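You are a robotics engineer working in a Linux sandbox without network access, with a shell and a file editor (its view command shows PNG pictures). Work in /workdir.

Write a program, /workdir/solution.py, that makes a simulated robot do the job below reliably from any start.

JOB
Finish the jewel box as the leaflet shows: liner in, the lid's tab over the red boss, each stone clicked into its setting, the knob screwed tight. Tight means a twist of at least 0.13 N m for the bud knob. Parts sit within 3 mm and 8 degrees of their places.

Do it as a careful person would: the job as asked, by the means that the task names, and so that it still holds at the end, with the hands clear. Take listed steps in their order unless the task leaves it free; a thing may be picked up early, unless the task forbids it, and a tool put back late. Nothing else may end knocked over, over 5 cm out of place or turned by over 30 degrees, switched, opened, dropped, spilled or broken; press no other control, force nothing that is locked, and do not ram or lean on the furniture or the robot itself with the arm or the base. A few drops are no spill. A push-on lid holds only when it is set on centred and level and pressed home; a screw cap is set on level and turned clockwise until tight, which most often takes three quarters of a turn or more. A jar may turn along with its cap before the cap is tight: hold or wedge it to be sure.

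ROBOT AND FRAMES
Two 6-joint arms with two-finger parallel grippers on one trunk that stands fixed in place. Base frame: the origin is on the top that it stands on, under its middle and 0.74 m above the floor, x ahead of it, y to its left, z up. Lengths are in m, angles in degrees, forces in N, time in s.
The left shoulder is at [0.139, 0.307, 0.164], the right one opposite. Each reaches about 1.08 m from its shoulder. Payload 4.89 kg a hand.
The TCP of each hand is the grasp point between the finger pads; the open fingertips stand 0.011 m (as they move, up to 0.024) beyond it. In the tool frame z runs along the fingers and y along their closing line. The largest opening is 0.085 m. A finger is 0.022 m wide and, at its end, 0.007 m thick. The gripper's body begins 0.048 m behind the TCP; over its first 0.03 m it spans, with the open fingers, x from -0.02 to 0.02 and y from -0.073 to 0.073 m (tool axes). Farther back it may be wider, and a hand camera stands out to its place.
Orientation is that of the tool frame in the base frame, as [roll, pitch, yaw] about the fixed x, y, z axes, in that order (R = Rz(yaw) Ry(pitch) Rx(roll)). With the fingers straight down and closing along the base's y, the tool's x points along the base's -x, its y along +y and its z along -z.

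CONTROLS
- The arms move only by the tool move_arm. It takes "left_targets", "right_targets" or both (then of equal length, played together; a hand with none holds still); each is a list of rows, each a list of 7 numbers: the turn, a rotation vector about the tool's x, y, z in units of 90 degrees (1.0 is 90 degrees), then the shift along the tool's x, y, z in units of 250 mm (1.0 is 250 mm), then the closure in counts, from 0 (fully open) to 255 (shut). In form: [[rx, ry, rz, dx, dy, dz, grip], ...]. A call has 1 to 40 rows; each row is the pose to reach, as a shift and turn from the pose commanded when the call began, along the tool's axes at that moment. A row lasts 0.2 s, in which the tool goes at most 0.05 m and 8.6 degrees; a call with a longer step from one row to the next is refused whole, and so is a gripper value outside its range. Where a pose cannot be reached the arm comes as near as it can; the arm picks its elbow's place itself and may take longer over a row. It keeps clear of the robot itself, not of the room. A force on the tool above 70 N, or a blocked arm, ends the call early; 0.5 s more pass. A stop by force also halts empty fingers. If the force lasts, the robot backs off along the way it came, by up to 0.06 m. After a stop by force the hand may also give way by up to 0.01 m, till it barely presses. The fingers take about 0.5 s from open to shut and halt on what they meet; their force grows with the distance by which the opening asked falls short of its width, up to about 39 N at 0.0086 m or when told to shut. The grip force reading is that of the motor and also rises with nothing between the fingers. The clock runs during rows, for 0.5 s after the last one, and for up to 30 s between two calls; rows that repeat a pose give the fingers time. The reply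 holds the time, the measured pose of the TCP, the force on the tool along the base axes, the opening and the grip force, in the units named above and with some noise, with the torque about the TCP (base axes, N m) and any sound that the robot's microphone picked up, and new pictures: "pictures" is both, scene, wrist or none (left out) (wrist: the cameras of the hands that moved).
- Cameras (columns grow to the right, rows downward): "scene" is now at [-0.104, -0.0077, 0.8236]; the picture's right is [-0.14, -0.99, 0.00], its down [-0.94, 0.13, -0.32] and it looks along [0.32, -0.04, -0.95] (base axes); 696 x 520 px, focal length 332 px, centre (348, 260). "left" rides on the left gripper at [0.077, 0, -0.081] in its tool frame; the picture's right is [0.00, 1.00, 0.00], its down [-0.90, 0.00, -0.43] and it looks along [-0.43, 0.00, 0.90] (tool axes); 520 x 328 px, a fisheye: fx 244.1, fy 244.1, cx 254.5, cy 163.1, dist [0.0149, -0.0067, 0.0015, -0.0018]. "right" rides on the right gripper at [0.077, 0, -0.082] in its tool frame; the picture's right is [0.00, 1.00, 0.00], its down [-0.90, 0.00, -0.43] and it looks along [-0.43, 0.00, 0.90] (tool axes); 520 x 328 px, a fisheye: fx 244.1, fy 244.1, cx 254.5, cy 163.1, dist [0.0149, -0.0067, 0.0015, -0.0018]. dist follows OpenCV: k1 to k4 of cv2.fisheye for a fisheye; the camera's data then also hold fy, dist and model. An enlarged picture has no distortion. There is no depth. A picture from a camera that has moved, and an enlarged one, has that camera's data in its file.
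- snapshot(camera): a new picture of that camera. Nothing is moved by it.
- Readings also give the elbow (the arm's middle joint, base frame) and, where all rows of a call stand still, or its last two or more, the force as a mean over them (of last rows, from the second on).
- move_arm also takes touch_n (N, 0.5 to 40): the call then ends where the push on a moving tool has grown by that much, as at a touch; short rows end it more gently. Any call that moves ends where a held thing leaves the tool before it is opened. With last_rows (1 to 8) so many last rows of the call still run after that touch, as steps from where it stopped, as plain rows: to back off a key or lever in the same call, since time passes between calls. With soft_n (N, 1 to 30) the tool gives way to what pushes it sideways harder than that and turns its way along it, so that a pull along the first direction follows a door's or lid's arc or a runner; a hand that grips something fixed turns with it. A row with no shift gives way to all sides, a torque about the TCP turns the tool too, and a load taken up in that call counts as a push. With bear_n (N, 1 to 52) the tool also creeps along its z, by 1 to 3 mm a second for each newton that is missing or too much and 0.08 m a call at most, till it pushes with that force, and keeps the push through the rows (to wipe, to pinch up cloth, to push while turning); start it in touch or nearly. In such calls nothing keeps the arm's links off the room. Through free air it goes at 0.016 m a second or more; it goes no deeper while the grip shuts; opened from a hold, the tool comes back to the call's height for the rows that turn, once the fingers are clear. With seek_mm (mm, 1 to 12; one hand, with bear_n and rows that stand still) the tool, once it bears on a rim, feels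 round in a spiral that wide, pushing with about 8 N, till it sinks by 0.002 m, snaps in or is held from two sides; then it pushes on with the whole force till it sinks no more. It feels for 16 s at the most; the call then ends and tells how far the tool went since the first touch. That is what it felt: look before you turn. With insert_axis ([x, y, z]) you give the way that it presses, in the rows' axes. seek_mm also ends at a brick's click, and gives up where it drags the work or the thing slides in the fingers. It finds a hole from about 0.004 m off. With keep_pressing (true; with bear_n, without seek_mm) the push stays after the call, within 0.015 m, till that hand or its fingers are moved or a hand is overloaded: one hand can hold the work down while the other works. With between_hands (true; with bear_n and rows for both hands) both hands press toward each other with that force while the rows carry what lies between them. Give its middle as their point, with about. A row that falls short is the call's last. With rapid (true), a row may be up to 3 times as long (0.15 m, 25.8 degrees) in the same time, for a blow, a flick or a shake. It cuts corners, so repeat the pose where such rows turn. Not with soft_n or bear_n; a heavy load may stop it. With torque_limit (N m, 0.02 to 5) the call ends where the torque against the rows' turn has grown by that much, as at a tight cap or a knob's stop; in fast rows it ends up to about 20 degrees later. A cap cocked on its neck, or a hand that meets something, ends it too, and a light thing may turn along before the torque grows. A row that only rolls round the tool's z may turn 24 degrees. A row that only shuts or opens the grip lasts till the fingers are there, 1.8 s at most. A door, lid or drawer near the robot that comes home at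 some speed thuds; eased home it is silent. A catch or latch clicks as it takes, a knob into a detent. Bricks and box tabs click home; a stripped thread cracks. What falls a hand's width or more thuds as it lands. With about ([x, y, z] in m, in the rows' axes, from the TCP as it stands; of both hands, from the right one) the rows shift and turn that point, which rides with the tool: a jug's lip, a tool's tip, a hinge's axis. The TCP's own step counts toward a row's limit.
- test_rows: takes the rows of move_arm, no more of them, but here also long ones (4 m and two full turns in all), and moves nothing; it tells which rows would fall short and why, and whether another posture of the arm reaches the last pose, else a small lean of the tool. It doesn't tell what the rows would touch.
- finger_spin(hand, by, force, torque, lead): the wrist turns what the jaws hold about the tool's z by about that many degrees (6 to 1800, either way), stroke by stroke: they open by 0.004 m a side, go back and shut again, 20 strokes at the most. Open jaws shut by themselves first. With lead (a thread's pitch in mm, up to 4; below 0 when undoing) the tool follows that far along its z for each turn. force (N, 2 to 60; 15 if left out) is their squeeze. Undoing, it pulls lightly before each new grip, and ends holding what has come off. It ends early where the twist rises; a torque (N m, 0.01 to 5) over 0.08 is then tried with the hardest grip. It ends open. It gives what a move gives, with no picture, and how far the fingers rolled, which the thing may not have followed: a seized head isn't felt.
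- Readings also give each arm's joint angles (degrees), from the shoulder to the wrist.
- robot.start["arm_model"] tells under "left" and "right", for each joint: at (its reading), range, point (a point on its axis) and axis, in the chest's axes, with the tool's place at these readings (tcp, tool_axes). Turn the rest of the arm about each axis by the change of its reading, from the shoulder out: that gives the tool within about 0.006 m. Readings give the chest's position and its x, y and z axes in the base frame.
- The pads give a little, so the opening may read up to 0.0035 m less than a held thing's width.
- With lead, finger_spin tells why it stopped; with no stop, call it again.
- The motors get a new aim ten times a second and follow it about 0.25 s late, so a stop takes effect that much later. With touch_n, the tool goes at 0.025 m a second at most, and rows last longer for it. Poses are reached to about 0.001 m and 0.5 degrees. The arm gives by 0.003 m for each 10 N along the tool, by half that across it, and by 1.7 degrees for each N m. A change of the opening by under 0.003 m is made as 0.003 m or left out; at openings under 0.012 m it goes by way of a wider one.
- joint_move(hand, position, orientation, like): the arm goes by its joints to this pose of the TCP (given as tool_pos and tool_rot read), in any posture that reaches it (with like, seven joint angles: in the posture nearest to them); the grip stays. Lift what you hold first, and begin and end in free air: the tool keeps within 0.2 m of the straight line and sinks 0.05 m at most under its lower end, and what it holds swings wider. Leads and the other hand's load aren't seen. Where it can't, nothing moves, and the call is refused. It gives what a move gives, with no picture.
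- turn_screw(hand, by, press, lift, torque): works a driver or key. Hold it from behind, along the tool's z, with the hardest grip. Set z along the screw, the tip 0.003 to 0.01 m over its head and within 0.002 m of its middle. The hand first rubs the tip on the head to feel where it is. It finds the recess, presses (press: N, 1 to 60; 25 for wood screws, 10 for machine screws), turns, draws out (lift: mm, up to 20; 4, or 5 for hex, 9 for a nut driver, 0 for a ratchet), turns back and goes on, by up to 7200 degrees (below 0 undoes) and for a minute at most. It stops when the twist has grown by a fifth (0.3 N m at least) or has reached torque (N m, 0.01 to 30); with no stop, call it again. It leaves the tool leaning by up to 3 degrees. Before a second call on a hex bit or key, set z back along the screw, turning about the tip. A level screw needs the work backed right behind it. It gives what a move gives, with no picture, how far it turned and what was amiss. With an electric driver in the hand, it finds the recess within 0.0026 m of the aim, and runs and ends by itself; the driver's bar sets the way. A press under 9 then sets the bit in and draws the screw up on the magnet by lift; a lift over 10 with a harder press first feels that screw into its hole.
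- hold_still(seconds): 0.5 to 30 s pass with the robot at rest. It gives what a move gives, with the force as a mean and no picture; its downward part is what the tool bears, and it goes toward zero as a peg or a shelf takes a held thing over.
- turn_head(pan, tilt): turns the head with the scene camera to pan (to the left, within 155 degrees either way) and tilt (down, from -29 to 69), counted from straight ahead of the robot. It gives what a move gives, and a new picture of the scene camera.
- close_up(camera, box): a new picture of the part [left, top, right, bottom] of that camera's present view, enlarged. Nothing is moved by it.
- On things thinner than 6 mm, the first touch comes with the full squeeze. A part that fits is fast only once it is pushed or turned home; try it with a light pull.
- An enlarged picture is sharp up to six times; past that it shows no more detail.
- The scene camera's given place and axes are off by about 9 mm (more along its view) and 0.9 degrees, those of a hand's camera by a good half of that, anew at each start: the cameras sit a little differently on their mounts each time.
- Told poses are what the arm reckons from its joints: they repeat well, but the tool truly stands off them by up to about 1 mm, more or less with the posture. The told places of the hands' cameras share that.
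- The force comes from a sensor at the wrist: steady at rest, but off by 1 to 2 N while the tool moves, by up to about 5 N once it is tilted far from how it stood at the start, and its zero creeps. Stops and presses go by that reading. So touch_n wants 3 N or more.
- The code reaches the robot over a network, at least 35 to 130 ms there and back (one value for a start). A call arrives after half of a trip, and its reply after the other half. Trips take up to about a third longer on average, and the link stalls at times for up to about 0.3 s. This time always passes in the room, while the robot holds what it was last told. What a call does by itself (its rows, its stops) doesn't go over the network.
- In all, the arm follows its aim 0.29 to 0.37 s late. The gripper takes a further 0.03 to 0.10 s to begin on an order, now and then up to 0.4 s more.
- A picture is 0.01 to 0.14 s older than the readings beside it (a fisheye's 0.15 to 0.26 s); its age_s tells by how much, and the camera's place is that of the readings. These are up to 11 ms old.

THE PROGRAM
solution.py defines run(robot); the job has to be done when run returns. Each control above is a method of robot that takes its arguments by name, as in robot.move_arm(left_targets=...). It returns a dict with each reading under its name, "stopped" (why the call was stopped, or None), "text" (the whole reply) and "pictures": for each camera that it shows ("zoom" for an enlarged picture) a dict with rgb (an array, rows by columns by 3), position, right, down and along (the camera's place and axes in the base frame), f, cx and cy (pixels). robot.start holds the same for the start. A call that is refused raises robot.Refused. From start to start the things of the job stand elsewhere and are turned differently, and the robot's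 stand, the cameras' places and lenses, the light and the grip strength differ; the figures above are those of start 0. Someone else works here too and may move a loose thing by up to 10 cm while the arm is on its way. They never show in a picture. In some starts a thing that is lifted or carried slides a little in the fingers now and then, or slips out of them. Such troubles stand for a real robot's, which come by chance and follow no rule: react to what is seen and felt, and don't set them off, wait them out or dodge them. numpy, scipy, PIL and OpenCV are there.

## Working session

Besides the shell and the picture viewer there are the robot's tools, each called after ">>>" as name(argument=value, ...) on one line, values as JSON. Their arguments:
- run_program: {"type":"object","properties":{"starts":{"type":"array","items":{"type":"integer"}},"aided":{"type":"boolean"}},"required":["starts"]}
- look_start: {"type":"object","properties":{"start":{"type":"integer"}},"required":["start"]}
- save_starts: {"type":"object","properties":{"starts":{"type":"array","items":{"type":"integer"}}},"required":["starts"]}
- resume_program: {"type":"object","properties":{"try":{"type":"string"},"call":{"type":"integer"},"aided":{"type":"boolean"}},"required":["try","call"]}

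Start 0 reads:
time: 0.0
left_tool_pos: [0.44, 0.5222, 0.2876]
left_tool_rot: [-179.9, -0.1, 180.0]
left_ft_force: [0.0, 0.0, 0.0]
left_moment: [0.0, 0.0, 0.0]
left_width: 0.0852
left_finger_force: 0.1
left_joint angles: [-34.9, -16.3, 0.0, 112.5, 96.1, 90.0, -34.9]
left_elbow: [-0.0339, 0.346, 0.5719]
right_tool_pos: [0.3866, 0.0361, 0.3146]
right_tool_rot: [180.0, 0.0, -180.0]
right_ft_force: [0.0, 0.0, 0.0]
right_moment: [0.0, 0.0, 0.0]
right_width: 0.0852
right_finger_force: 0.1
right_joint angles: [40.6, 7.3, 0.0, 86.9, 94.2, 90.0, 40.6]
right_elbow: [0.0971, -0.38, 0.5859]
chest position: [-0.0, 0.0, 0.1641]
chest axes: [[1.0, 0.0, 0.0], [0.0, 1.0, 0.0], [0.0, 0.0, 1.0]]
head pan, tilt: [-7.9, 71.3]
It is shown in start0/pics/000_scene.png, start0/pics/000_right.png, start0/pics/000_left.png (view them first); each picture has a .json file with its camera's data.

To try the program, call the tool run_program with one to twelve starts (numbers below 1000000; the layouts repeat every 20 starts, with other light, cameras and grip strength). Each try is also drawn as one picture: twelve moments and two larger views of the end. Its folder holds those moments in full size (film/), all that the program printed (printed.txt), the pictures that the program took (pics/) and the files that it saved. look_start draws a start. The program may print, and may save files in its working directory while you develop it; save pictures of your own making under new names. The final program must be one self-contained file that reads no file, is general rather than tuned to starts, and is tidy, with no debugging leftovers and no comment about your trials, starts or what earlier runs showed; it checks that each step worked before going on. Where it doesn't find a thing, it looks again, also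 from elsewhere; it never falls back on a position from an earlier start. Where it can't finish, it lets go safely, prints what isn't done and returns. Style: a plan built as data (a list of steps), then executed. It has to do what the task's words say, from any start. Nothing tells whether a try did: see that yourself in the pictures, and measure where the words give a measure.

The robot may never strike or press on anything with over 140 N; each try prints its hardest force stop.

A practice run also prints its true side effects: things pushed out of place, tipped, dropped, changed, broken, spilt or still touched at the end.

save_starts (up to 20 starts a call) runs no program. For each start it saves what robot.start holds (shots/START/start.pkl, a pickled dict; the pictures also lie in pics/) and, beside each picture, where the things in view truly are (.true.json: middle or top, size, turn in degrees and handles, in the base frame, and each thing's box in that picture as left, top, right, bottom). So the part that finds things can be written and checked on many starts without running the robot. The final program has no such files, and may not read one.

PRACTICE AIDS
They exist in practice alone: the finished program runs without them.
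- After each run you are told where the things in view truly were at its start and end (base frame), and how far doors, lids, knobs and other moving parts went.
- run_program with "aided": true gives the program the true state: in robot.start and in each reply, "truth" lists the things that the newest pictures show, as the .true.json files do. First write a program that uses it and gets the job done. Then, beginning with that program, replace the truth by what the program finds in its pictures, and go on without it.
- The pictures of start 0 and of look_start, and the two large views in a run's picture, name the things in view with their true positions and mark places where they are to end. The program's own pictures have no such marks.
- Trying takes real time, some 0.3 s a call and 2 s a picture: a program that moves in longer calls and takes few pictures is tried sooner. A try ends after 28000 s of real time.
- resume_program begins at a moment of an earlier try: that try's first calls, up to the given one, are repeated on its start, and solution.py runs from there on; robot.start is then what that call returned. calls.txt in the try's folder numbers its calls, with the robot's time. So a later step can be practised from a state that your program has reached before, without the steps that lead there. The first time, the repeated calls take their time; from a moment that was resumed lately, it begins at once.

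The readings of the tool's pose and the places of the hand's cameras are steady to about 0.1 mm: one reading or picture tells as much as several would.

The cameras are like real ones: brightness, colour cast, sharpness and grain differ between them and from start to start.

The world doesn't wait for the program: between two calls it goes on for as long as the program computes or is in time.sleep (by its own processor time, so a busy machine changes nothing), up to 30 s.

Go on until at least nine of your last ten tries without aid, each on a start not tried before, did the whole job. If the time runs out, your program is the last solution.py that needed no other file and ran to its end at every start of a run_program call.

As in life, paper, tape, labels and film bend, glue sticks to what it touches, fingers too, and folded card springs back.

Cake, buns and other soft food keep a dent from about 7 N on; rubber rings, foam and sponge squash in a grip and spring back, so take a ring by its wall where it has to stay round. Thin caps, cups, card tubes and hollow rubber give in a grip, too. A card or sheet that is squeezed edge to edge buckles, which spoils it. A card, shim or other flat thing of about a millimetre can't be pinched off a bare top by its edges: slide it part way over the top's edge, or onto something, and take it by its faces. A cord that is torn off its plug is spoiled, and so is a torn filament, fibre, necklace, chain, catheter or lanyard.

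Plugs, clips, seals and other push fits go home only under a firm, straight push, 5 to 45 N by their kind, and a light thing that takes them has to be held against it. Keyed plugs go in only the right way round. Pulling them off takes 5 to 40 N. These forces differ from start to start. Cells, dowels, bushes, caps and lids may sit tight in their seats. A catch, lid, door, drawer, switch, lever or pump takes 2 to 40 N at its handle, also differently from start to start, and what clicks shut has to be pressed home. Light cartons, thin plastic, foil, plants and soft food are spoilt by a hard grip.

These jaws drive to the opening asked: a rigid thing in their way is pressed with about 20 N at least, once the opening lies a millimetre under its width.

```bash
cd /workdir; ls -laR . | head -50; cat start0/pics/*.json; nproc; free -g; python3 -V
```

```text
.:
total 16
drwxr-xr-x  4 agent agent 4096 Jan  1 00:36 .
drwxr-xr-x 22 root  root  4096 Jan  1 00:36 ..
drwxr-xr-x  2 agent agent 4096 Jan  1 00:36 pics
drwxr-xr-x  3 agent agent 4096 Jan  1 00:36 start0

./pics:
total 8
drwxr-xr-x 2 agent agent 4096 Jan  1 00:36 .
drwxr-xr-x 4 agent agent 4096 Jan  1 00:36 ..

./start0:
total 12
drwxr-xr-x 3 agent agent 4096 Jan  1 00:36 .
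drwxr-xr-x 4 agent agent 4096 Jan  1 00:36 ..
drwxr-xr-x 2 agent agent 4096 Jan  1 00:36 pics

./start0/pics:
total 1064
drwxr-xr-x 2 agent agent   4096 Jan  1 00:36 .
drwxr-xr-x 3 agent agent   4096 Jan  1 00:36 ..
-rw-r--r-- 1 agent agent    271 Jan  1  1970 000_left.json
-rw-r--r-- 1 agent agent 267845 Jan  1  1970 000_left.png
-rw-r--r-- 1 agent agent    274 Jan  1  1970 000_right.json
-rw-r--r-- 1 agent agent 238228 Jan  1  1970 000_right.png
-rw-r--r-- 1 agent agent    199 Jan  1  1970 000_scene.json
-rw-r--r-- 1 agent agent 554579 Jan  1  1970 000_scene.png
{"position": [0.3641, 0.5209, 0.3694], "right": [0.0004, 1.0, -0.0018], "down": [0.9038, 0.0005, 0.428], "along": [0.428, -0.0017, -0.9038], "f": 244.1, "cx": 254.5, "cy": 163.1, "fy": 244.1, "dist": [0.0149, -0.0067, 0.0015, -0.0018], "model": "fisheye", "age_s": 0.218}{"position": [0.3096, 0.0363, 0.3962], "right": [0.0005, 1.0, -0.0002], "down": [0.9035, -0.0003, 0.4286], "along": [0.4286, -0.0003, -0.9035], "f": 244.1, "cx": 254.5, "cy": 163.1, "fy": 244.1, "dist": [0.0149, -0.0067, 0.0015, -0.0018], "model": "fisheye", "age_s": 0.216}{"position": [-0.104, -0.0077, 0.8236], "right": [-0.137, -0.9906, 0.0], "down": [-0.9384, 0.1297, -0.3202], "along": [0.3172, -0.0438, -0.9474], "f": 332.4, "cx": 348.0, "cy": 260.0, "age_s": 0.049}2
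               total        used        free      shared  buff/cache   available
Mem:               3           0           3           0           0           3
Swap:              0           0           0
Python 3.13.15
```

View /workdir/start0/pics/000_scene.png

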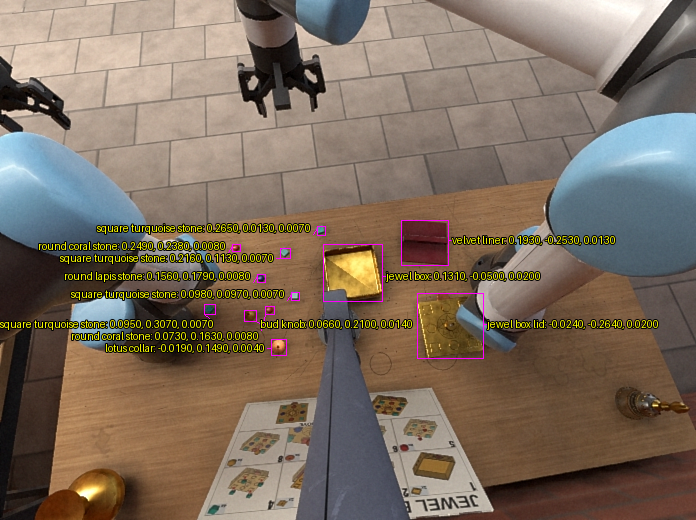

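View /workdir/start0/pics/000_right.png

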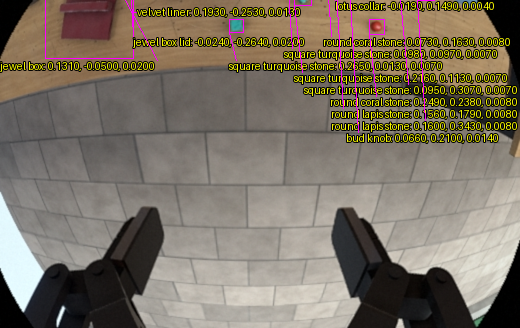

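View /workdir/start0/pics/000_left.png

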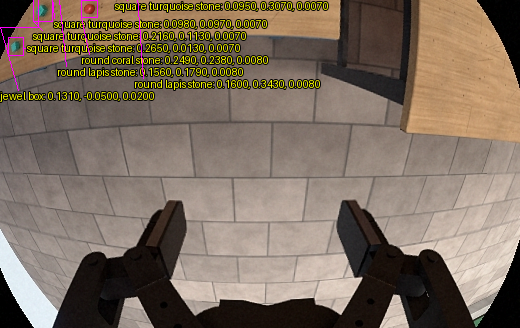

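>>> save_starts(starts=[0,1,2,3,4,5,6,7,8,9,10,11,12,13,14,15,16,17,18,19])

```text
shots/0: start.pkl, pics/000_scene.true.json, pics/000_right.true.json, pics/000_left.true.json
shots/1: start.pkl, pics/000_scene.true.json, pics/000_right.true.json, pics/000_left.true.json
shots/2: start.pkl, pics/000_scene.true.json, pics/000_right.true.json, pics/000_left.true.json
shots/3: start.pkl, pics/000_scene.true.json, pics/000_right.true.json, pics/000_left.true.json
shots/4: start.pkl, pics/000_scene.true.json, pics/000_right.true.json, pics/000_left.true.json
shots/5: start.pkl, pics/000_scene.true.json, pics/000_right.true.json, pics/000_left.true.json
shots/6: start.pkl, pics/000_scene.true.json, pics/000_right.true.json, pics/000_left.true.json
shots/7: start.pkl, pics/000_scene.true.json, pics/000_right.true.json, pics/000_left.true.json
shots/8: start.pkl, pics/000_scene.true.json, pics/000_right.true.json, pics/000_left.true.json
shots/9: start.pkl, pics/000_scene.true.json, pics/000_right.true.json, pics/000_left.true.json
shots/10: start.pkl, pics/000_scene.true.json, pics/000_right.true.json, pics/000_left.true.json
shots/11: start.pkl, pics/000_scene.true.json, pics/000_right.true.json, pics/000_left.true.json
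shots/12: start.pkl, pics/000_scene.true.json, pics/000_right.true.json, pics/000_left.true.json
shots/13: start.pkl, pics/000_scene.true.json, pics/000_right.true.json, pics/000_left.true.json
shots/14: start.pkl, pics/000_scene.true.json, pics/000_right.true.json, pics/000_left.true.json
shots/15: start.pkl, pics/000_scene.true.json, pics/000_right.true.json, pics/000_left.true.json
shots/16: start.pkl, pics/000_scene.true.json, pics/000_right.true.json, pics/000_left.true.json
shots/17: start.pkl, pics/000_scene.true.json, pics/000_right.true.json, pics/000_left.true.json
shots/18: start.pkl, pics/000_scene.true.json, pics/000_right.true.json, pics/000_left.true.json
shots/19: start.pkl, pics/000_scene.true.json, pics/000_right.true.json, pics/000_left.true.json
```

>>> look_start(start=1)

```text
time: 0.0
left_tool_pos: [0.4459, 0.4694, 0.2829]
left_tool_rot: [180.0, 0.0, -180.0]
left_ft_force: [0.0, 0.0, 0.0]
left_moment: [0.0, 0.0, 0.0]
left_width: 0.0852
left_finger_force: 0.0
left_joint angles: [-27.4, -17.0, 0.0, 113.7, 96.7, 90.0, -27.4]
left_elbow: [-0.047, 0.3571, 0.5708]
right_tool_pos: [0.3832, 0.0631, 0.2777]
right_tool_rot: [-179.9, -0.1, -180.0]
right_ft_force: [0.0, 0.0, 0.0]
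right_moment: [0.0, 0.0, 0.0]
right_width: 0.0852
right_finger_force: 0.1
right_joint angles: [42.9, 10.7, 0.0, 88.4, 99.0, 90.0, 42.9]
right_elbow: [0.113, -0.361, 0.5821]
chest position: [0.0002, 0.0002, 0.164]
chest axes: [[1.0, 0.0, 0.0], [0.0, 1.0, 0.0], [0.0, 0.0, 1.0]]
head pan, tilt: [-6.8, 69.5]
pictures: runs/002_start1/pics/000_scene.png, runs/002_start1/pics/000_right.png, runs/002_start1/pics/000_left.png
```

```bash
cd /workdir; cat shots/0/pics/000_scene.true.json; echo; python3 -c "
import pickle
d=pickle.load(open('shots/0/start.pkl','rb'))
for k,v in d.items():
    if k=='pictures':
        for c,p in v.items(): print(c,{a:(b if a!='rgb' else b.shape) for a,b in p.items()})
    else: print(k,':',v)
"; pip list 2>/dev/null
```

```text
{"time_s": 0.0, "things": [{"name": "velvet liner", "centre": [0.193, -0.253, 0.013], "size": [0.119, 0.119, 0.026], "yaw": 77.0, "tilt": 0, "foot_top_z": [0.0, 0.026], "box": [401, 220, 448, 265]}, {"name": "jewel box lid", "centre": [-0.024, -0.264, 0.02], "size": [0.132, 0.148, 0.04], "yaw": 89.0, "tilt": 0, "foot_top_z": [0.0, 0.04], "box": [417, 293, 483, 358]}, {"name": "lotus collar", "centre": [-0.019, 0.149, 0.004], "size": [0.034, 0.032, 0.008], "yaw": 120.0, "tilt": 0, "foot_top_z": [0.0, 0.008], "box": [271, 339, 286, 355]}, {"name": "square turquoise stone", "centre": [0.098, 0.097, 0.007], "size": [0.018, 0.018, 0.014], "yaw": 81.0, "tilt": 0, "foot_top_z": [0.0, 0.015], "box": [291, 292, 299, 300]}, {"name": "square turquoise stone", "centre": [0.265, 0.013, 0.007], "size": [0.018, 0.018, 0.014], "yaw": 99.0, "tilt": 0, "foot_top_z": [0.0, 0.015], "box": [317, 226, 325, 235]}, {"name": "square turquoise stone", "centre": [0.216, 0.113, 0.007], "size": [0.018, 0.018, 0.014], "yaw": 128.0, "tilt": 0, "foot_top_z":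 [0.0, 0.015], "box": [280, 248, 290, 258]}, {"name": "square turquoise stone", "centre": [0.095, 0.307, 0.007], "size": [0.018, 0.018, 0.014], "yaw": 133.0, "tilt": 0, "foot_top_z": [0.0, 0.015], "box": [204, 304, 215, 314]}, {"name": "round coral stone", "centre": [0.073, 0.163, 0.008], "size": [0.018, 0.018, 0.015], "yaw": 78.0, "tilt": 0, "foot_top_z": [0.0, 0.015], "box": [265, 306, 274, 314]}, {"name": "round coral stone", "centre": [0.249, 0.238, 0.008], "size": [0.018, 0.018, 0.015], "yaw": 118.0, "tilt": 0, "foot_top_z": [0.0, 0.015], "box": [232, 244, 240, 251]}, {"name": "round lapis stone", "centre": [0.156, 0.179, 0.008], "size": [0.018, 0.018, 0.015], "yaw": 52.0, "tilt": 0, "foot_top_z": [0.0, 0.015], "box": [257, 274, 265, 282]}, {"name": "round lapis stone", "centre": [0.16, 0.343, 0.008], "size": [0.018, 0.018, 0.015], "yaw": 120.0, "tilt": 0, "foot_top_z": [0.0, 0.015]}, {"name": "bud knob", "centre": [0.066, 0.21, 0.014], "size": [0.026, 0.026, 0.028], "yaw": 73.0, "tilt": 0, "foot_top_z": [0.0, 0.028], "box": [244, 310, 256, 321]}, {"name": "jewel box", "centre": [0.131, -0.05, 0.02], "size": [0.128, 0.13, 0.04], "yaw": 90.0, "tilt": 0, "foot_top_z": [0.0, 0.04], "box": [323, 244, 382, 301]}]}
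stopped : None
text : time: 0.0
left_tool_pos: [0.44, 0.5222, 0.2876]
left_tool_rot: [-179.9, -0.1, 180.0]
left_ft_force: [0.0, 0.0, 0.0]
left_moment: [0.0, 0.0, 0.0]
left_width: 0.0852
left_finger_force: 0.1
left_joint angles: [-34.9, -16.3, 0.0, 112.5, 96.1, 90.0, -34.9]
left_elbow: [-0.0339, 0.346, 0.5719]
right_tool_pos: [0.3866, 0.0361, 0.3146]
right_tool_rot: [180.0, 0.0, -180.0]
right_ft_force: [0.0, 0.0, 0.0]
right_moment: [0.0, 0.0, 0.0]
right_width: 0.0852
right_finger_force: 0.1
right_joint angles: [40.6, 7.3, 0.0, 86.9, 94.2, 90.0, 40.6]
right_elbow: [0.0971, -0.38, 0.5859]
chest position: [-0.0, 0.0, 0.1641]
chest axes: [[1.0, 0.0, 0.0], [0.0, 1.0, 0.0], [0.0, 0.0, 1.0]]
head pan, tilt: [-7.9, 71.3]
time : 0.0
left_tool_pos : [0.44, 0.5222, 0.2876]
left_tool_rot : [-179.9, -0.1, 180.0]
left_ft_force : [0.0, 0.0, 0.0]
left_moment : [0.0, 0.0, 0.0]
left_width : 0.0852
left_finger_force : 0.1
left_joint angles : [-34.9, -16.3, 0.0, 112.5, 96.1, 90.0, -34.9]
left_elbow : [-0.0339, 0.346, 0.5719]
right_tool_pos : [0.3866, 0.0361, 0.3146]
right_tool_rot : [180.0, 0.0, -180.0]
right_ft_force : [0.0, 0.0, 0.0]
right_moment : [0.0, 0.0, 0.0]
right_width : 0.0852
right_finger_force : 0.1
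right_joint angles : [40.6, 7.3, 0.0, 86.9, 94.2, 90.0, 40.6]
right_elbow : [0.0971, -0.38, 0.5859]
chest position : [-0.0, 0.0, 0.1641]
chest axes : [[1.0, 0.0, 0.0], [0.0, 1.0, 0.0], [0.0, 0.0, 1.0]]
head pan, tilt : [-7.9, 71.3]
scene {'position': array([-0.104 , -0.0077,  0.8236]), 'right': array([-0.137 , -0.9906,  0.    ]), 'down': array([-0.9384,  0.1297, -0.3202]), 'along': array([ 0.3172, -0.0438, -0.9474]), 'f': 332.4, 'cx': 348.0, 'cy': 260.0, 'age_s': 0.049, 'rgb': (520, 696, 3)}
right {'position': array([0.3096, 0.0363, 0.3962]), 'right': array([ 5.e-04,  1.e+00, -2.e-04]), 'down': array([ 9.035e-01, -3.000e-04,  4.286e-01]), 'along': array([ 4.286e-01, -3.000e-04, -9.035e-01]), 'f': 244.1, 'cx': 254.5, 'cy': 163.1, 'fy': 244.1, 'dist': array([ 0.0149, -0.0067,  0.0015, -0.0018]), 'model': 'fisheye', 'age_s': 0.216, 'rgb': (328, 520, 3)}
left {'position': array([0.3641, 0.5209, 0.3694]), 'right': array([ 4.0e-04,  1.0e+00, -1.8e-03]), 'down': array([9.038e-01, 5.000e-04, 4.280e-01]), 'along': array([ 0.428 , -0.0017, -0.9038]), 'f': 244.1, 'cx': 254.5, 'cy': 163.1, 'fy': 244.1, 'dist': array([ 0.0149, -0.0067,  0.0015, -0.0018]), 'model': 'fisheye', 'age_s': 0.218, 'rgb': (328, 520, 3)}
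arm_model : {'left': {'at': [-34.94, -16.28, 0.0, 112.47, 96.06, 89.98, -34.93], 'range': [[-170.0, 170.0], [-95.0, 112.0], [0.0, 0.0], [2.0, 164.0], [-66.0, 273.0], [-170.0, 170.0], [-175.0, 175.0]], 'point': [[0.06, 0.42, 0.0], [0.139, 0.3069, 0.0], [0.139, 0.3069, 0.0], [-0.0337, 0.346, 0.408], [0.2858, 0.5692, 0.3657], [0.3585, 0.4651, 0.3657], [0.4403, 0.5222, 0.2655]], 'axis': [[0.0, 0.0, -1.0], [-0.5727, 0.8197, 0.0], [0.0, 0.0, 0.0], [-0.5727, 0.8197, 0.0], [0.5727, -0.8197, 0.0], [0.8197, 0.5727, -0.0022], [0.0016, 0.0015, 1.0]], 'slides': [False, False, False, False, False, False, False], 'tcp': [0.4401, 0.522, 0.1235], 'tool_axes': [[-1.0, -0.0001, 0.0016], [-0.0001, 1.0, -0.0015], [-0.0016, -0.0015, -1.0]]}, 'right': {'at': [40.58, 7.31, 0.0, 86.89, 94.17, 89.97, 40.57], 'range': [[-170.0, 170.0], [-95.0, 112.0], [0.0, 0.0], [2.0, 164.0], [-66.0, 273.0], [-170.0, 170.0], [-175.0, 175.0]], 'point': [[0.06, -0.42, 0.0], [-0.0298, -0.3152, 0.0], [-0.0298, -0.3152, 0.0], [0.0965, -0.3795, 0.4216], [0.3935, -0.1252, 0.3929], [0.3109, -0.0288, 0.3929], [0.3867, 0.0363, 0.2928]], 'axis': [[0.0, 0.0, 1.0], [-0.6504, 0.7596, 0.0], [0.0, 0.0, 0.0], [-0.6504, 0.7596, 0.0], [0.6504, -0.7596, 0.0], [-0.7596, -0.6504, 0.0005], [-0.0007, 0.0, -1.0]], 'slides': [False, False, False, False, False, False, False], 'tcp': [0.3866, 0.0363, 0.1508], 'tool_axes': [[-1.0, -0.0001, 0.0007], [-0.0001, 1.0, 0.0], [-0.0007, 0.0, -1.0]]}}
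```

View /workdir/runs/002_start1/pics/000_scene.png

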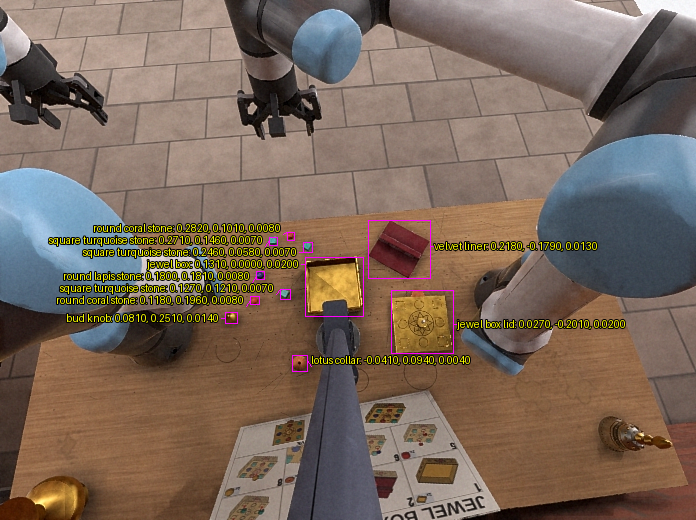

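```bash
cd /workdir; python3 -c "
import json,pickle
for s in range(20):
    th={}
    seen=[]
    for c in ['scene','left','right']:
        for t in json.load(open(f'shots/{s}/pics/000_{c}.true.json'))['things']:
            key=(t['name'],tuple(t['centre']))
            if key not in th: th[key]=t
    d=pickle.load(open(f'shots/{s}/start.pkl','rb'))
    print('---',s,d['left_tool_pos'],d['right_tool_pos'],d['head pan, tilt'],d['pictures']['scene']['position'], d['chest position'])
    for k,t in sorted(th.items()):
        print('  ',t['name'],t['centre'],t['size'],t['yaw'], 'box' in t, {k:v for k,v in t.items() if k not in ('name','centre','size','yaw','box','tilt','foot_top_z')} or '')
"
cat > solution.py <<'E'
def run(robot):
    for box in ([200,380,360,520],[350,380,510,520],[300,220,400,310],[400,280,500,370],[380,200,470,280],[190,220,330,360]):
        robot.close_up(camera="scene", box=box)
    r=robot.turn_head(pan=150,tilt=69)
    print(r['text'])
    r=robot.turn_head(pan=90,tilt=69)
    print(r['text'])
    r=robot.turn_head(pan=-90,tilt=69)
    print(r['text'])
    r=robot.turn_head(pan=-150,tilt=69)
    print(r['text'])
E
```

```text
--- 0 [0.44, 0.5222, 0.2876] [0.3866, 0.0361, 0.3146] [-7.9, 71.3] [-0.104  -0.0077  0.8236] [-0.0, 0.0, 0.1641]
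   bud knob [0.066, 0.21, 0.014] [0.026, 0.026, 0.028] 73.0 True 
   jewel box [0.131, -0.05, 0.02] [0.128, 0.13, 0.04] 90.0 True 
   jewel box lid [-0.024, -0.264, 0.02] [0.132, 0.148, 0.04] 89.0 True 
   lotus collar [-0.019, 0.149, 0.004] [0.034, 0.032, 0.008] 120.0 True 
   round coral stone [0.073, 0.163, 0.008] [0.018, 0.018, 0.015] 78.0 True 
   round coral stone [0.249, 0.238, 0.008] [0.018, 0.018, 0.015] 118.0 True 
   round lapis stone [0.156, 0.179, 0.008] [0.018, 0.018, 0.015] 52.0 True 
   round lapis stone [0.16, 0.343, 0.008] [0.018, 0.018, 0.015] 120.0 False 
   square turquoise stone [0.095, 0.307, 0.007] [0.018, 0.018, 0.014] 133.0 True 
   square turquoise stone [0.098, 0.097, 0.007] [0.018, 0.018, 0.014] 81.0 True 
   square turquoise stone [0.216, 0.113, 0.007] [0.018, 0.018, 0.014] 128.0 True 
   square turquoise stone [0.265, 0.013, 0.007] [0.018, 0.018, 0.014] 99.0 True 
   velvet liner [0.193, -0.253, 0.013] [0.119, 0.119, 0.026] 77.0 True 
--- 1 [0.4459, 0.4694, 0.2829] [0.3832, 0.0631, 0.2777] [-6.8, 69.5] [-0.101  -0.007   0.8255] [0.0002, 0.0002, 0.164]
   bud knob [0.081, 0.251, 0.014] [0.026, 0.026, 0.028] 89.0 True 
   jewel box [0.131, 0.0, 0.02] [0.128, 0.13, 0.04] 90.0 True 
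   jewel box lid [0.027, -0.201, 0.02] [0.132, 0.148, 0.04] 87.0 True 
   lotus collar [-0.041, 0.094, 0.004] [0.034, 0.032, 0.008] 71.0 True 
   round coral stone [0.118, 0.196, 0.008] [0.018, 0.018, 0.015] 133.0 True 
   round coral stone [0.282, 0.101, 0.008] [0.018, 0.018, 0.015] 45.0 True 
   round lapis stone [0.163, 0.375, 0.008] [0.018, 0.018, 0.015] 116.0 False 
   round lapis stone [0.18, 0.181, 0.008] [0.018, 0.018, 0.015] 96.0 True 
   square turquoise stone [0.127, 0.121, 0.007] [0.018, 0.018, 0.014] 55.0 True 
   square turquoise stone [0.246, 0.058, 0.007] [0.018, 0.018, 0.014] 141.0 True 
   square turquoise stone [0.248, 0.357, 0.007] [0.018, 0.018, 0.014] 120.0 False 
   square turquoise stone [0.271, 0.146, 0.007] [0.018, 0.018, 0.014] 91.0 True 
   velvet liner [0.218, -0.179, 0.013] [0.119, 0.119, 0.026] 53.0 True 
--- 2 [0.5957, 0.3614, 0.3491] [0.5604, -0.0416, 0.2652] [-3.9, 71.7] [-0.1041 -0.0038  0.8233] [-0.0001, 0.0001, 0.1639]
   bud knob [0.008, 0.257, 0.014] [0.026, 0.026, 0.028] 53.0 True 
   jewel box lid [0.0, -0.184, 0.02] [0.132, 0.148, 0.04] 101.0 True 
   lotus collar [0.016, 0.179, 0.004] [0.034, 0.032, 0.008] 93.0 True 
   round coral stone [0.2, 0.239, 0.008] [0.018, 0.018, 0.015] 41.0 True 
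   round lapis stone [0.226, 0.168, 0.008] [0.018, 0.018, 0.015] 81.0 True 
   round lapis stone [0.258, 0.261, 0.008] [0.018, 0.018, 0.015] 70.0 True 
   square turquoise stone [0.097, 0.223, 0.007] [0.018, 0.018, 0.014] 156.0 True 
   square turquoise stone [0.124, 0.14, 0.007] [0.018, 0.018, 0.014] 132.0 True 
   square turquoise stone [0.15, 0.205, 0.007] [0.018, 0.018, 0.014] 106.0 True 
   square turquoise stone [0.235, 0.052, 0.007] [0.018, 0.018, 0.014] 101.0 True 
   velvet liner [0.194, -0.228, 0.013] [0.119, 0.119, 0.026] 89.0 True 
--- 3 [0.441, 0.428, 0.3316] [0.5594, -0.0431, 0.2814] [-16.1, 70.2] [-0.1039 -0.0161  0.8247] [-0.0001, 0.0001, 0.164]
   bud knob [0.001, 0.258, 0.014] [0.026, 0.026, 0.028] 88.0 True 
   jewel box lid [0.022, -0.242, 0.02] [0.132, 0.148, 0.04] 104.0 True 
   lotus collar [0.073, 0.056, 0.004] [0.034, 0.032, 0.008] 69.0 True 
   round coral stone [0.17, 0.173, 0.008] [0.018, 0.018, 0.015] 114.0 True 
   round coral stone [0.286, 0.127, 0.008] [0.018, 0.018, 0.015] 48.0 True 
   round lapis stone [0.105, 0.26, 0.008] [0.018, 0.018, 0.015] 117.0 True 
   round lapis stone [0.221, 0.225, 0.008] [0.018, 0.018, 0.015] 107.0 True 
   square turquoise stone [0.028, 0.199, 0.007] [0.018, 0.018, 0.014] 87.0 True 
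   square turquoise stone [0.142, 0.281, 0.007] [0.018, 0.018, 0.014] 98.0 False 
   square turquoise stone [0.232, 0.129, 0.007] [0.018, 0.018, 0.014] 96.0 True 
   square turquoise stone [0.238, 0.052, 0.007] [0.018, 0.018, 0.014] 72.0 True 
   velvet liner [0.211, -0.216, 0.013] [0.119, 0.119, 0.026] 62.0 True 
--- 4 [0.6529, 0.423, 0.2793] [0.553, -0.0942, 0.2786] [-4.2, 65.9] [-0.0954 -0.0047  0.8294] [0.0001, 0.0001, 0.1639]
   bud knob [-0.023, 0.128, 0.014] [0.026, 0.026, 0.028] 124.0 True 
   jewel box lid [0.014, -0.27, 0.02] [0.132, 0.148, 0.04] 111.0 True 
   lotus collar [0.138, 0.057, 0.004] [0.034, 0.032, 0.008] 85.0 True 
   round coral stone [0.111, 0.139, 0.008] [0.018, 0.018, 0.015] 162.0 True 
   round coral stone [0.209, 0.121, 0.008] [0.018, 0.018, 0.015] 70.0 True 
   round lapis stone [0.145, 0.239, 0.008] [0.018, 0.018, 0.015] 82.0 True 
   round lapis stone [0.28, 0.172, 0.008] [0.018, 0.018, 0.015] 78.0 True 
   square turquoise stone [0.085, 0.18, 0.007] [0.018, 0.018, 0.014] 102.0 True 
   square turquoise stone [0.215, 0.062, 0.007] [0.018, 0.018, 0.014] 97.0 True 
   square turquoise stone [0.26, 0.083, 0.007] [0.018, 0.018, 0.014] 102.0 True 
   velvet liner [0.222, -0.217, 0.013] [0.119, 0.119, 0.026] 109.0 True 
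--- 5 [0.4848, 0.5673, 0.2419] [0.4749, 0.0074, 0.2971] [-8.6, 69.7] [-0.1016 -0.0088  0.8253] [-0.0001, 0.0001, 0.1639]
   bud knob [0.038, 0.294, 0.014] [0.026, 0.026, 0.028] 83.0 True 
   jewel box [0.131, 0.0, 0.02] [0.128, 0.13, 0.04] 90.0 True 
   jewel box lid [0.051, -0.163, 0.02] [0.132, 0.148, 0.04] 100.0 True 
   lotus collar [0.094, 0.16, 0.004] [0.034, 0.032, 0.008] 106.0 True 
   round coral stone [0.14, 0.214, 0.008] [0.018, 0.018, 0.015] 94.0 True 
   round coral stone [0.259, 0.302, 0.008] [0.018, 0.018, 0.015] 128.0 True 
   round lapis stone [0.171, 0.283, 0.008] [0.018, 0.018, 0.015] 119.0 True 
   round lapis stone [0.218, 0.292, 0.008] [0.018, 0.018, 0.015] 70.0 False 
   square turquoise stone [0.072, 0.239, 0.007] [0.018, 0.018, 0.014] 118.0 True 
   square turquoise stone [0.218, 0.13, 0.007] [0.018, 0.018, 0.014] 121.0 True 
   square turquoise stone [0.25, 0.19, 0.007] [0.018, 0.018, 0.014] 92.0 True 
   square turquoise stone [0.284, 0.154, 0.007] [0.018, 0.018, 0.014] 95.0 True 
   velvet liner [0.233, -0.239, 0.013] [0.119, 0.119, 0.026] 93.0 True 
--- 6 [0.5221, 0.3247, 0.3419] [0.5434, -0.1391, 0.3236] [-0.2, 71.7] [-1.041e-01 -3.000e-04  8.232e-01] [-0.0001, -0.0001, 0.1641]
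   bud knob [0.09, 0.223, 0.014] [0.026, 0.026, 0.028] 74.0 True 
   jewel box lid [0.032, -0.268, 0.02] [0.132, 0.148, 0.04] 88.0 True 
   lotus collar [0.078, 0.083, 0.004] [0.034, 0.032, 0.008] 115.0 True 
   round coral stone [0.085, 0.177, 0.008] [0.018, 0.018, 0.015] 70.0 True 
   round coral stone [0.152, 0.201, 0.008] [0.018, 0.018, 0.015] 111.0 True 
   round lapis stone [0.105, 0.282, 0.008] [0.018, 0.018, 0.015] 116.0 False 
   round lapis stone [0.248, 0.28, 0.008] [0.018, 0.018, 0.015] 128.0 True 
   square turquoise stone [0.014, 0.147, 0.007] [0.018, 0.018, 0.014] 136.0 True 
   square turquoise stone [0.24, 0.054, 0.007] [0.018, 0.018, 0.014] 97.0 True 
   square turquoise stone [0.257, 0.188, 0.007] [0.018, 0.018, 0.014] 121.0 True 
   square turquoise stone [0.285, 0.06, 0.007] [0.018, 0.018, 0.014] 65.0 True 
   velvet liner [0.198, -0.247, 0.013] [0.119, 0.119, 0.026] 99.0 True 
--- 7 [0.4439, 0.397, 0.2806] [0.5603, -0.0232, 0.2616] [-4.4, 71.7] [-0.1042 -0.0043  0.8233] [-0.0, 0.0001, 0.1639]
   bud knob [-0.012, 0.301, 0.014] [0.026, 0.026, 0.028] 66.0 True 
   jewel box lid [0.024, -0.238, 0.02] [0.132, 0.148, 0.04] 105.0 True 
   lotus collar [0.083, 0.251, 0.004] [0.034, 0.032, 0.008] 109.0 True 
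   round coral stone [0.218, 0.238, 0.008] [0.018, 0.018, 0.015] 86.0 True 
   round coral stone [0.255, 0.232, 0.008] [0.018, 0.018, 0.015] 63.0 True 
   round lapis stone [0.157, 0.15, 0.008] [0.018, 0.018, 0.015] 89.0 True 
   round lapis stone [0.177, 0.277, 0.008] [0.018, 0.018, 0.015] 85.0 False 
   square turquoise stone [0.012, 0.22, 0.007] [0.018, 0.018, 0.014] 158.0 True 
   square turquoise stone [0.062, 0.104, 0.007] [0.018, 0.018, 0.014] 80.0 True 
   square turquoise stone [0.244, 0.061, 0.007] [0.018, 0.018, 0.014] 82.0 True 
   square turquoise stone [0.283, 0.093, 0.007] [0.018, 0.018, 0.014] 54.0 True 
   velvet liner [0.218, -0.243, 0.013] [0.119, 0.119, 0.026] 94.0 True 
--- 8 [0.5091, 0.4027, 0.2637] [0.6156, -0.1388, 0.2588] [-13.7, 68.8] [-0.1012 -0.0143  0.8263] [-0.0001, 0.0001, 0.1639]
   bud knob [0.023, 0.245, 0.014] [0.026, 0.026, 0.028] 116.0 True 
   jewel box lid [0.034, -0.256, 0.02] [0.132, 0.148, 0.04] 77.0 True 
   lotus collar [-0.041, 0.106, 0.004] [0.034, 0.032, 0.008] 72.0 True 
   round coral stone [0.028, 0.17, 0.008] [0.018, 0.018, 0.015] 121.0 True 
   round coral stone [0.134, 0.076, 0.008] [0.018, 0.018, 0.015] 88.0 True 
   round lapis stone [0.226, 0.275, 0.008] [0.018, 0.018, 0.015] 101.0 True 
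   round lapis stone [0.289, 0.215, 0.008] [0.018, 0.018, 0.015] 54.0 True 
   square turquoise stone [0.033, 0.095, 0.007] [0.018, 0.018, 0.014] 127.0 True 
   square turquoise stone [0.1, 0.175, 0.007] [0.018, 0.018, 0.014] 134.0 True 
   square turquoise stone [0.183, 0.07, 0.007] [0.018, 0.018, 0.014] 120.0 True 
   square turquoise stone [0.257, 0.14, 0.007] [0.018, 0.018, 0.014] 33.0 True 
   velvet liner [0.206, -0.201, 0.013] [0.119, 0.119, 0.026] 87.0 True 
--- 9 [0.5491, 0.5682, 0.2866] [0.472, 0.0441, 0.29] [9.3, 64.5] [-0.0941  0.0107  0.831 ] [0.0002, -0.0003, 0.1639]
   bud knob [-0.045, 0.318, 0.014] [0.026, 0.026, 0.028] 103.0 True 
   jewel box [0.131, 0.05, 0.02] [0.128, 0.13, 0.04] 90.0 True 
   jewel box lid [0.032, -0.142, 0.02] [0.132, 0.148, 0.04] 106.0 True 
   lotus collar [0.09, 0.179, 0.004] [0.034, 0.032, 0.008] 77.0 True 
   round coral stone [0.166, 0.282, 0.008] [0.018, 0.018, 0.015] 90.0 False 
   round coral stone [0.275, 0.153, 0.008] [0.018, 0.018, 0.015] 67.0 True 
   round lapis stone [0.271, 0.33, 0.008] [0.018, 0.018, 0.015] 101.0 False 
   round lapis stone [0.294, 0.215, 0.008] [0.018, 0.018, 0.015] 108.0 True 
   square turquoise stone [0.055, 0.29, 0.007] [0.018, 0.018, 0.014] 147.0 True 
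   square turquoise stone [0.077, 0.247, 0.007] [0.018, 0.018, 0.014] 131.0 True 
   square turquoise stone [0.161, 0.219, 0.007] [0.018, 0.018, 0.014] 79.0 True 
   square turquoise stone [0.227, 0.169, 0.007] [0.018, 0.018, 0.014] 78.0 True 
   velvet liner [0.224, -0.16, 0.013] [0.119, 0.119, 0.026] 109.0 True 
--- 10 [0.5514, 0.5456, 0.2908] [0.4746, 0.0106, 0.2779] [-12.5, 63.9] [-0.094  -0.0147  0.8316] [-0.0001, -0.0001, 0.1641]
   bud knob [-0.006, 0.227, 0.014] [0.026, 0.026, 0.028] 91.0 True 
   jewel box [0.131, -0.05, 0.02] [0.128, 0.13, 0.04] 90.0 True 
   jewel box lid [0.004, -0.234, 0.02] [0.132, 0.148, 0.04] 60.0 True 
   lotus collar [0.093, 0.099, 0.004] [0.034, 0.032, 0.008] 94.0 True 
   round coral stone [0.041, 0.159, 0.008] [0.018, 0.018, 0.015] 112.0 True 
   round coral stone [0.185, 0.167, 0.008] [0.018, 0.018, 0.015] 111.0 True 
   round lapis stone [0.159, 0.278, 0.008] [0.018, 0.018, 0.015] 101.0 False 
   round lapis stone [0.294, 0.247, 0.008] [0.018, 0.018, 0.015] 64.0 True 
   square turquoise stone [0.105, 0.293, 0.007] [0.018, 0.018, 0.014] 111.0 True 
   square turquoise stone [0.157, 0.068, 0.007] [0.018, 0.018, 0.014] 110.0 True 
   square turquoise stone [0.214, 0.075, 0.007] [0.018, 0.018, 0.014] 117.0 True 
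   square turquoise stone [0.258, 0.064, 0.007] [0.018, 0.018, 0.014] 145.0 True 
   velvet liner [0.22, -0.277, 0.013] [0.119, 0.119, 0.026] 89.0 True 
--- 11 [0.632, 0.3057, 0.342] [0.5299, -0.1851, 0.3152] [-17.2, 70.2] [-0.1043 -0.0172  0.8247] [-0.0001, -0.0001, 0.164]
   bud knob [0.076, 0.216, 0.014] [0.026, 0.026, 0.028] 96.0 True 
   jewel box lid [0.034, -0.277, 0.02] [0.132, 0.148, 0.04] 93.0 True 
   lotus collar [0.057, 0.141, 0.004] [0.034, 0.032, 0.008] 64.0 True 
   round coral stone [0.192, 0.169, 0.008] [0.018, 0.018, 0.015] 89.0 True 
   round coral stone [0.272, 0.163, 0.008] [0.018, 0.018, 0.015] 90.0 True 
   round lapis stone [0.238, 0.299, 0.008] [0.018, 0.018, 0.015] 93.0 True 
   round lapis stone [0.279, 0.114, 0.008] [0.018, 0.018, 0.015] 50.0 True 
   square turquoise stone [0.017, 0.201, 0.007] [0.018, 0.018, 0.014] 146.0 True 
   square turquoise stone [0.128, 0.152, 0.007] [0.018, 0.018, 0.014] 128.0 True 
   square turquoise stone [0.154, 0.085, 0.007] [0.018, 0.018, 0.014] 82.0 True 
   square turquoise stone [0.288, 0.069, 0.007] [0.018, 0.018, 0.014] 43.0 True 
   velvet liner [0.205, -0.302, 0.013] [0.119, 0.119, 0.026] 72.0 True 
--- 12 [0.5444, 0.3256, 0.2919] [0.5329, -0.175, 0.2425] [-14.4, 67.1] [-0.0989 -0.0158  0.8281] [0.0, -0.0, 0.1639]
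   bud knob [0.066, 0.193, 0.014] [0.026, 0.026, 0.028] 116.0 True 
   jewel box lid [0.056, -0.252, 0.02] [0.132, 0.148, 0.04] 87.0 True 
   lotus collar [0.088, 0.094, 0.004] [0.034, 0.032, 0.008] 52.0 True 
   round coral stone [0.035, 0.141, 0.008] [0.018, 0.018, 0.015] 134.0 True 
   round coral stone [0.247, 0.18, 0.008] [0.018, 0.018, 0.015] 101.0 True 
   round lapis stone [0.154, 0.158, 0.008] [0.018, 0.018, 0.015] 101.0 True 
   round lapis stone [0.159, 0.277, 0.008] [0.018, 0.018, 0.015] 135.0 False 
   square turquoise stone [0.026, 0.075, 0.007] [0.018, 0.018, 0.014] 73.0 True 
   square turquoise stone [0.165, 0.107, 0.007] [0.018, 0.018, 0.014] 120.0 True 
   square turquoise stone [0.242, -0.003, 0.007] [0.018, 0.018, 0.014] 68.0 True 
   square turquoise stone [0.253, 0.298, 0.007] [0.018, 0.018, 0.014] 147.0 True 
   velvet liner [0.241, -0.221, 0.013] [0.119, 0.119, 0.026] 87.0 True 
--- 13 [0.678, 0.4269, 0.2854] [0.5541, -0.0887, 0.287] [-8.4, 59.9] [-0.0876 -0.0107  0.8366] [0.0001, -0.0001, 0.1641]
   bud knob [-0.012, 0.096, 0.014] [0.026, 0.026, 0.028] 94.0 True 
   jewel box lid [0.043, -0.245, 0.02] [0.132, 0.148, 0.04] 75.0 True 
   lotus collar [0.002, 0.161, 0.004] [0.034, 0.032, 0.008] 125.0 True 
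   round coral stone [0.028, 0.245, 0.008] [0.018, 0.018, 0.015] 121.0 True 
   round coral stone [0.14, 0.108, 0.008] [0.018, 0.018, 0.015] 69.0 True 
   round lapis stone [0.2, 0.339, 0.008] [0.018, 0.018, 0.015] 67.0 False 
   round lapis stone [0.221, 0.147, 0.008] [0.018, 0.018, 0.015] 67.0 True 
   square turquoise stone [0.089, 0.159, 0.007] [0.018, 0.018, 0.014] 87.0 True 
   square turquoise stone [0.094, 0.089, 0.007] [0.018, 0.018, 0.014] 127.0 True 
   square turquoise stone [0.145, 0.184, 0.007] [0.018, 0.018, 0.014] 164.0 True 
   square turquoise stone [0.197, 0.105, 0.007] [0.018, 0.018, 0.014] 129.0 True 
   velvet liner [0.233, -0.257, 0.013] [0.119, 0.119, 0.026] 100.0 True 
--- 14 [0.4338, 0.5849, 0.3119] [0.3851, 0.0505, 0.3047] [5.0, 69.5] [-0.1008  0.0052  0.8255] [-0.0001, 0.0001, 0.164]
   bud knob [-0.022, 0.315, 0.014] [0.026, 0.026, 0.028] 52.0 True 
   jewel box [0.131, 0.05, 0.02] [0.128, 0.13, 0.04] 90.0 True 
   jewel box lid [0.016, -0.152, 0.02] [0.132, 0.148, 0.04] 120.0 True 
   lotus collar [0.054, 0.193, 0.004] [0.034, 0.032, 0.008] 65.0 True 
   round coral stone [0.113, 0.159, 0.008] [0.018, 0.018, 0.015] 98.0 True 
   round coral stone [0.273, 0.34, 0.008] [0.018, 0.018, 0.015] 133.0 False 
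   round lapis stone [0.115, 0.324, 0.008] [0.018, 0.018, 0.015] 98.0 True 
   round lapis stone [0.171, 0.339, 0.008] [0.018, 0.018, 0.015] 110.0 False 
   square turquoise stone [0.005, 0.138, 0.007] [0.018, 0.018, 0.014] 147.0 True 
   square turquoise stone [0.117, 0.211, 0.007] [0.018, 0.018, 0.014] 136.0 True 
   square turquoise stone [0.142, 0.267, 0.007] [0.018, 0.018, 0.014] 148.0 True 
   square turquoise stone [0.237, 0.152, 0.007] [0.018, 0.018, 0.014] 84.0 True 
   velvet liner [0.219, -0.169, 0.013] [0.119, 0.119, 0.026] 61.0 True 
--- 15 [0.5186, 0.3233, 0.2501] [0.5493, -0.1158, 0.2724] [-11.6, 66.2] [-0.097  -0.0129  0.829 ] [0.0, -0.0, 0.164]
   bud knob [0.0, 0.237, 0.014] [0.026, 0.026, 0.028] 115.0 True 
   jewel box lid [-0.018, -0.266, 0.02] [0.132, 0.148, 0.04] 100.0 True 
   lotus collar [-0.036, 0.122, 0.004] [0.034, 0.032, 0.008] 85.0 True 
   round coral stone [0.046, 0.218, 0.008] [0.018, 0.018, 0.015] 125.0 True 
   round coral stone [0.263, 0.146, 0.008] [0.018, 0.018, 0.015] 97.0 False 
   round lapis stone [0.214, 0.161, 0.008] [0.018, 0.018, 0.015] 105.0 False 
   round lapis stone [0.222, 0.328, 0.008] [0.018, 0.018, 0.015] 121.0 True 
   square turquoise stone [0.012, 0.123, 0.007] [0.018, 0.018, 0.014] 79.0 True 
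   square turquoise stone [0.089, 0.146, 0.007] [0.018, 0.018, 0.014] 87.0 True 
   square turquoise stone [0.228, 0.035, 0.007] [0.018, 0.018, 0.014] 68.0 True 
   velvet liner [0.198, -0.22, 0.013] [0.119, 0.119, 0.026] 71.0 True 
--- 16 [0.6122, 0.4574, 0.2638] [0.4742, -0.0256, 0.3004] [-12.4, 68.2] [-0.1001 -0.0132  0.8268] [-0.0001, -0.0, 0.1641]
   bud knob [-0.007, 0.258, 0.014] [0.026, 0.026, 0.028] 89.0 True 
   jewel box [0.131, -0.05, 0.02] [0.128, 0.13, 0.04] 90.0 True 
   jewel box lid [0.039, -0.221, 0.02] [0.132, 0.148, 0.04] 107.0 True 
   lotus collar [0.014, 0.12, 0.004] [0.034, 0.032, 0.008] 83.0 True 
   round coral stone [0.13, 0.133, 0.008] [0.018, 0.018, 0.015] 97.0 True 
   round coral stone [0.169, 0.148, 0.008] [0.018, 0.018, 0.015] 91.0 True 
   round lapis stone [0.153, 0.329, 0.008] [0.018, 0.018, 0.015] 100.0 False 
   round lapis stone [0.237, 0.188, 0.008] [0.018, 0.018, 0.015] 123.0 True 
   square turquoise stone [0.075, 0.106, 0.007] [0.018, 0.018, 0.014] 46.0 True 
   square turquoise stone [0.091, 0.201, 0.007] [0.018, 0.018, 0.014] 147.0 True 
   square turquoise stone [0.096, 0.06, 0.007] [0.018, 0.018, 0.014] 88.0 True 
   square turquoise stone [0.134, 0.081, 0.007] [0.018, 0.018, 0.014] 91.0 True 
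   velvet liner [0.218, -0.197, 0.013] [0.119, 0.119, 0.026] 91.0 True 
--- 17 [0.5183, 0.5613, 0.2971] [0.5594, -0.0339, 0.3061] [-20.2, 67.3] [-0.1012 -0.0217  0.8278] [-0.0, -0.0001, 0.164]
   bud knob [-0.041, 0.222, 0.014] [0.026, 0.026, 0.028] 118.0 True 
   jewel box lid [0.026, -0.158, 0.02] [0.132, 0.148, 0.04] 90.0 True 
   lotus collar [0.14, 0.109, 0.004] [0.034, 0.032, 0.008] 87.0 True 
   round coral stone [0.04, 0.228, 0.008] [0.018, 0.018, 0.015] 152.0 True 
   round coral stone [0.091, 0.279, 0.008] [0.018, 0.018, 0.015] 99.0 True 
   round lapis stone [0.222, 0.228, 0.008] [0.018, 0.018, 0.015] 129.0 True 
   round lapis stone [0.241, 0.291, 0.008] [0.018, 0.018, 0.015] 87.0 True 
   square turquoise stone [0.165, 0.205, 0.007] [0.018, 0.018, 0.014] 156.0 True 
   square turquoise stone [0.189, 0.106, 0.007] [0.018, 0.018, 0.014] 93.0 True 
   square turquoise stone [0.242, 0.169, 0.007] [0.018, 0.018, 0.014] 36.0 True 
   square turquoise stone [0.261, 0.076, 0.007] [0.018, 0.018, 0.014] 70.0 True 
   velvet liner [0.202, -0.242, 0.013] [0.119, 0.119, 0.026] 113.0 True 
--- 18 [0.4502, 0.6318, 0.2986] [0.4745, 0.0097, 0.3345] [9.1, 71.6] [-0.1046  0.0089  0.8233] [0.0001, -0.0001, 0.1639]
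   bud knob [-0.066, 0.232, 0.014] [0.026, 0.026, 0.028] 111.0 True 
   jewel box lid [0.005, -0.187, 0.02] [0.132, 0.148, 0.04] 128.0 True 
   lotus collar [0.086, 0.299, 0.004] [0.034, 0.032, 0.008] 83.0 True 
   round coral stone [0.01, 0.202, 0.008] [0.018, 0.018, 0.015] 85.0 True 
   round coral stone [0.244, 0.237, 0.008] [0.018, 0.018, 0.015] 56.0 True 
   round lapis stone [0.197, 0.363, 0.008] [0.018, 0.018, 0.015] 93.0 False 
   round lapis stone [0.294, 0.327, 0.008] [0.018, 0.018, 0.015] 61.0 True 
   square turquoise stone [0.077, 0.165, 0.007] [0.018, 0.018, 0.014] 102.0 True 
   square turquoise stone [0.168, 0.193, 0.007] [0.018, 0.018, 0.014] 88.0 True 
   square turquoise stone [0.25, 0.18, 0.007] [0.018, 0.018, 0.014] 124.0 True 
   square turquoise stone [0.272, 0.281, 0.007] [0.018, 0.018, 0.014] 108.0 True 
   velvet liner [0.217, -0.182, 0.013] [0.119, 0.119, 0.026] 88.0 True 
--- 19 [0.4924, 0.5012, 0.2758] [0.5569, -0.0671, 0.3025] [-15.5, 66.8] [-0.0989 -0.0169  0.8283] [0.0001, 0.0002, 0.164]
   bud knob [0.034, 0.266, 0.014] [0.026, 0.026, 0.028] 90.0 True 
   jewel box lid [0.019, -0.21, 0.02] [0.132, 0.148, 0.04] 84.0 True 
   lotus collar [0.054, 0.15, 0.004] [0.034, 0.032, 0.008] 129.0 True 
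   round coral stone [0.147, 0.144, 0.008] [0.018, 0.018, 0.015] 135.0 True 
   round coral stone [0.295, 0.126, 0.008] [0.018, 0.018, 0.015] 77.0 True 
   round lapis stone [0.227, 0.253, 0.008] [0.018, 0.018, 0.015] 80.0 True 
   round lapis stone [0.268, 0.191, 0.008] [0.018, 0.018, 0.015] 120.0 True 
   square turquoise stone [0.034, 0.201, 0.007] [0.018, 0.018, 0.014] 141.0 True 
   square turquoise stone [0.133, 0.069, 0.007] [0.018, 0.018, 0.014] 44.0 True 
   square turquoise stone [0.214, 0.089, 0.007] [0.018, 0.018, 0.014] 123.0 True 
   square turquoise stone [0.237, -0.006, 0.007] [0.018, 0.018, 0.014] 101.0 True 
   velvet liner [0.213, -0.218, 0.013] [0.119, 0.119, 0.026] 75.0 True 
```

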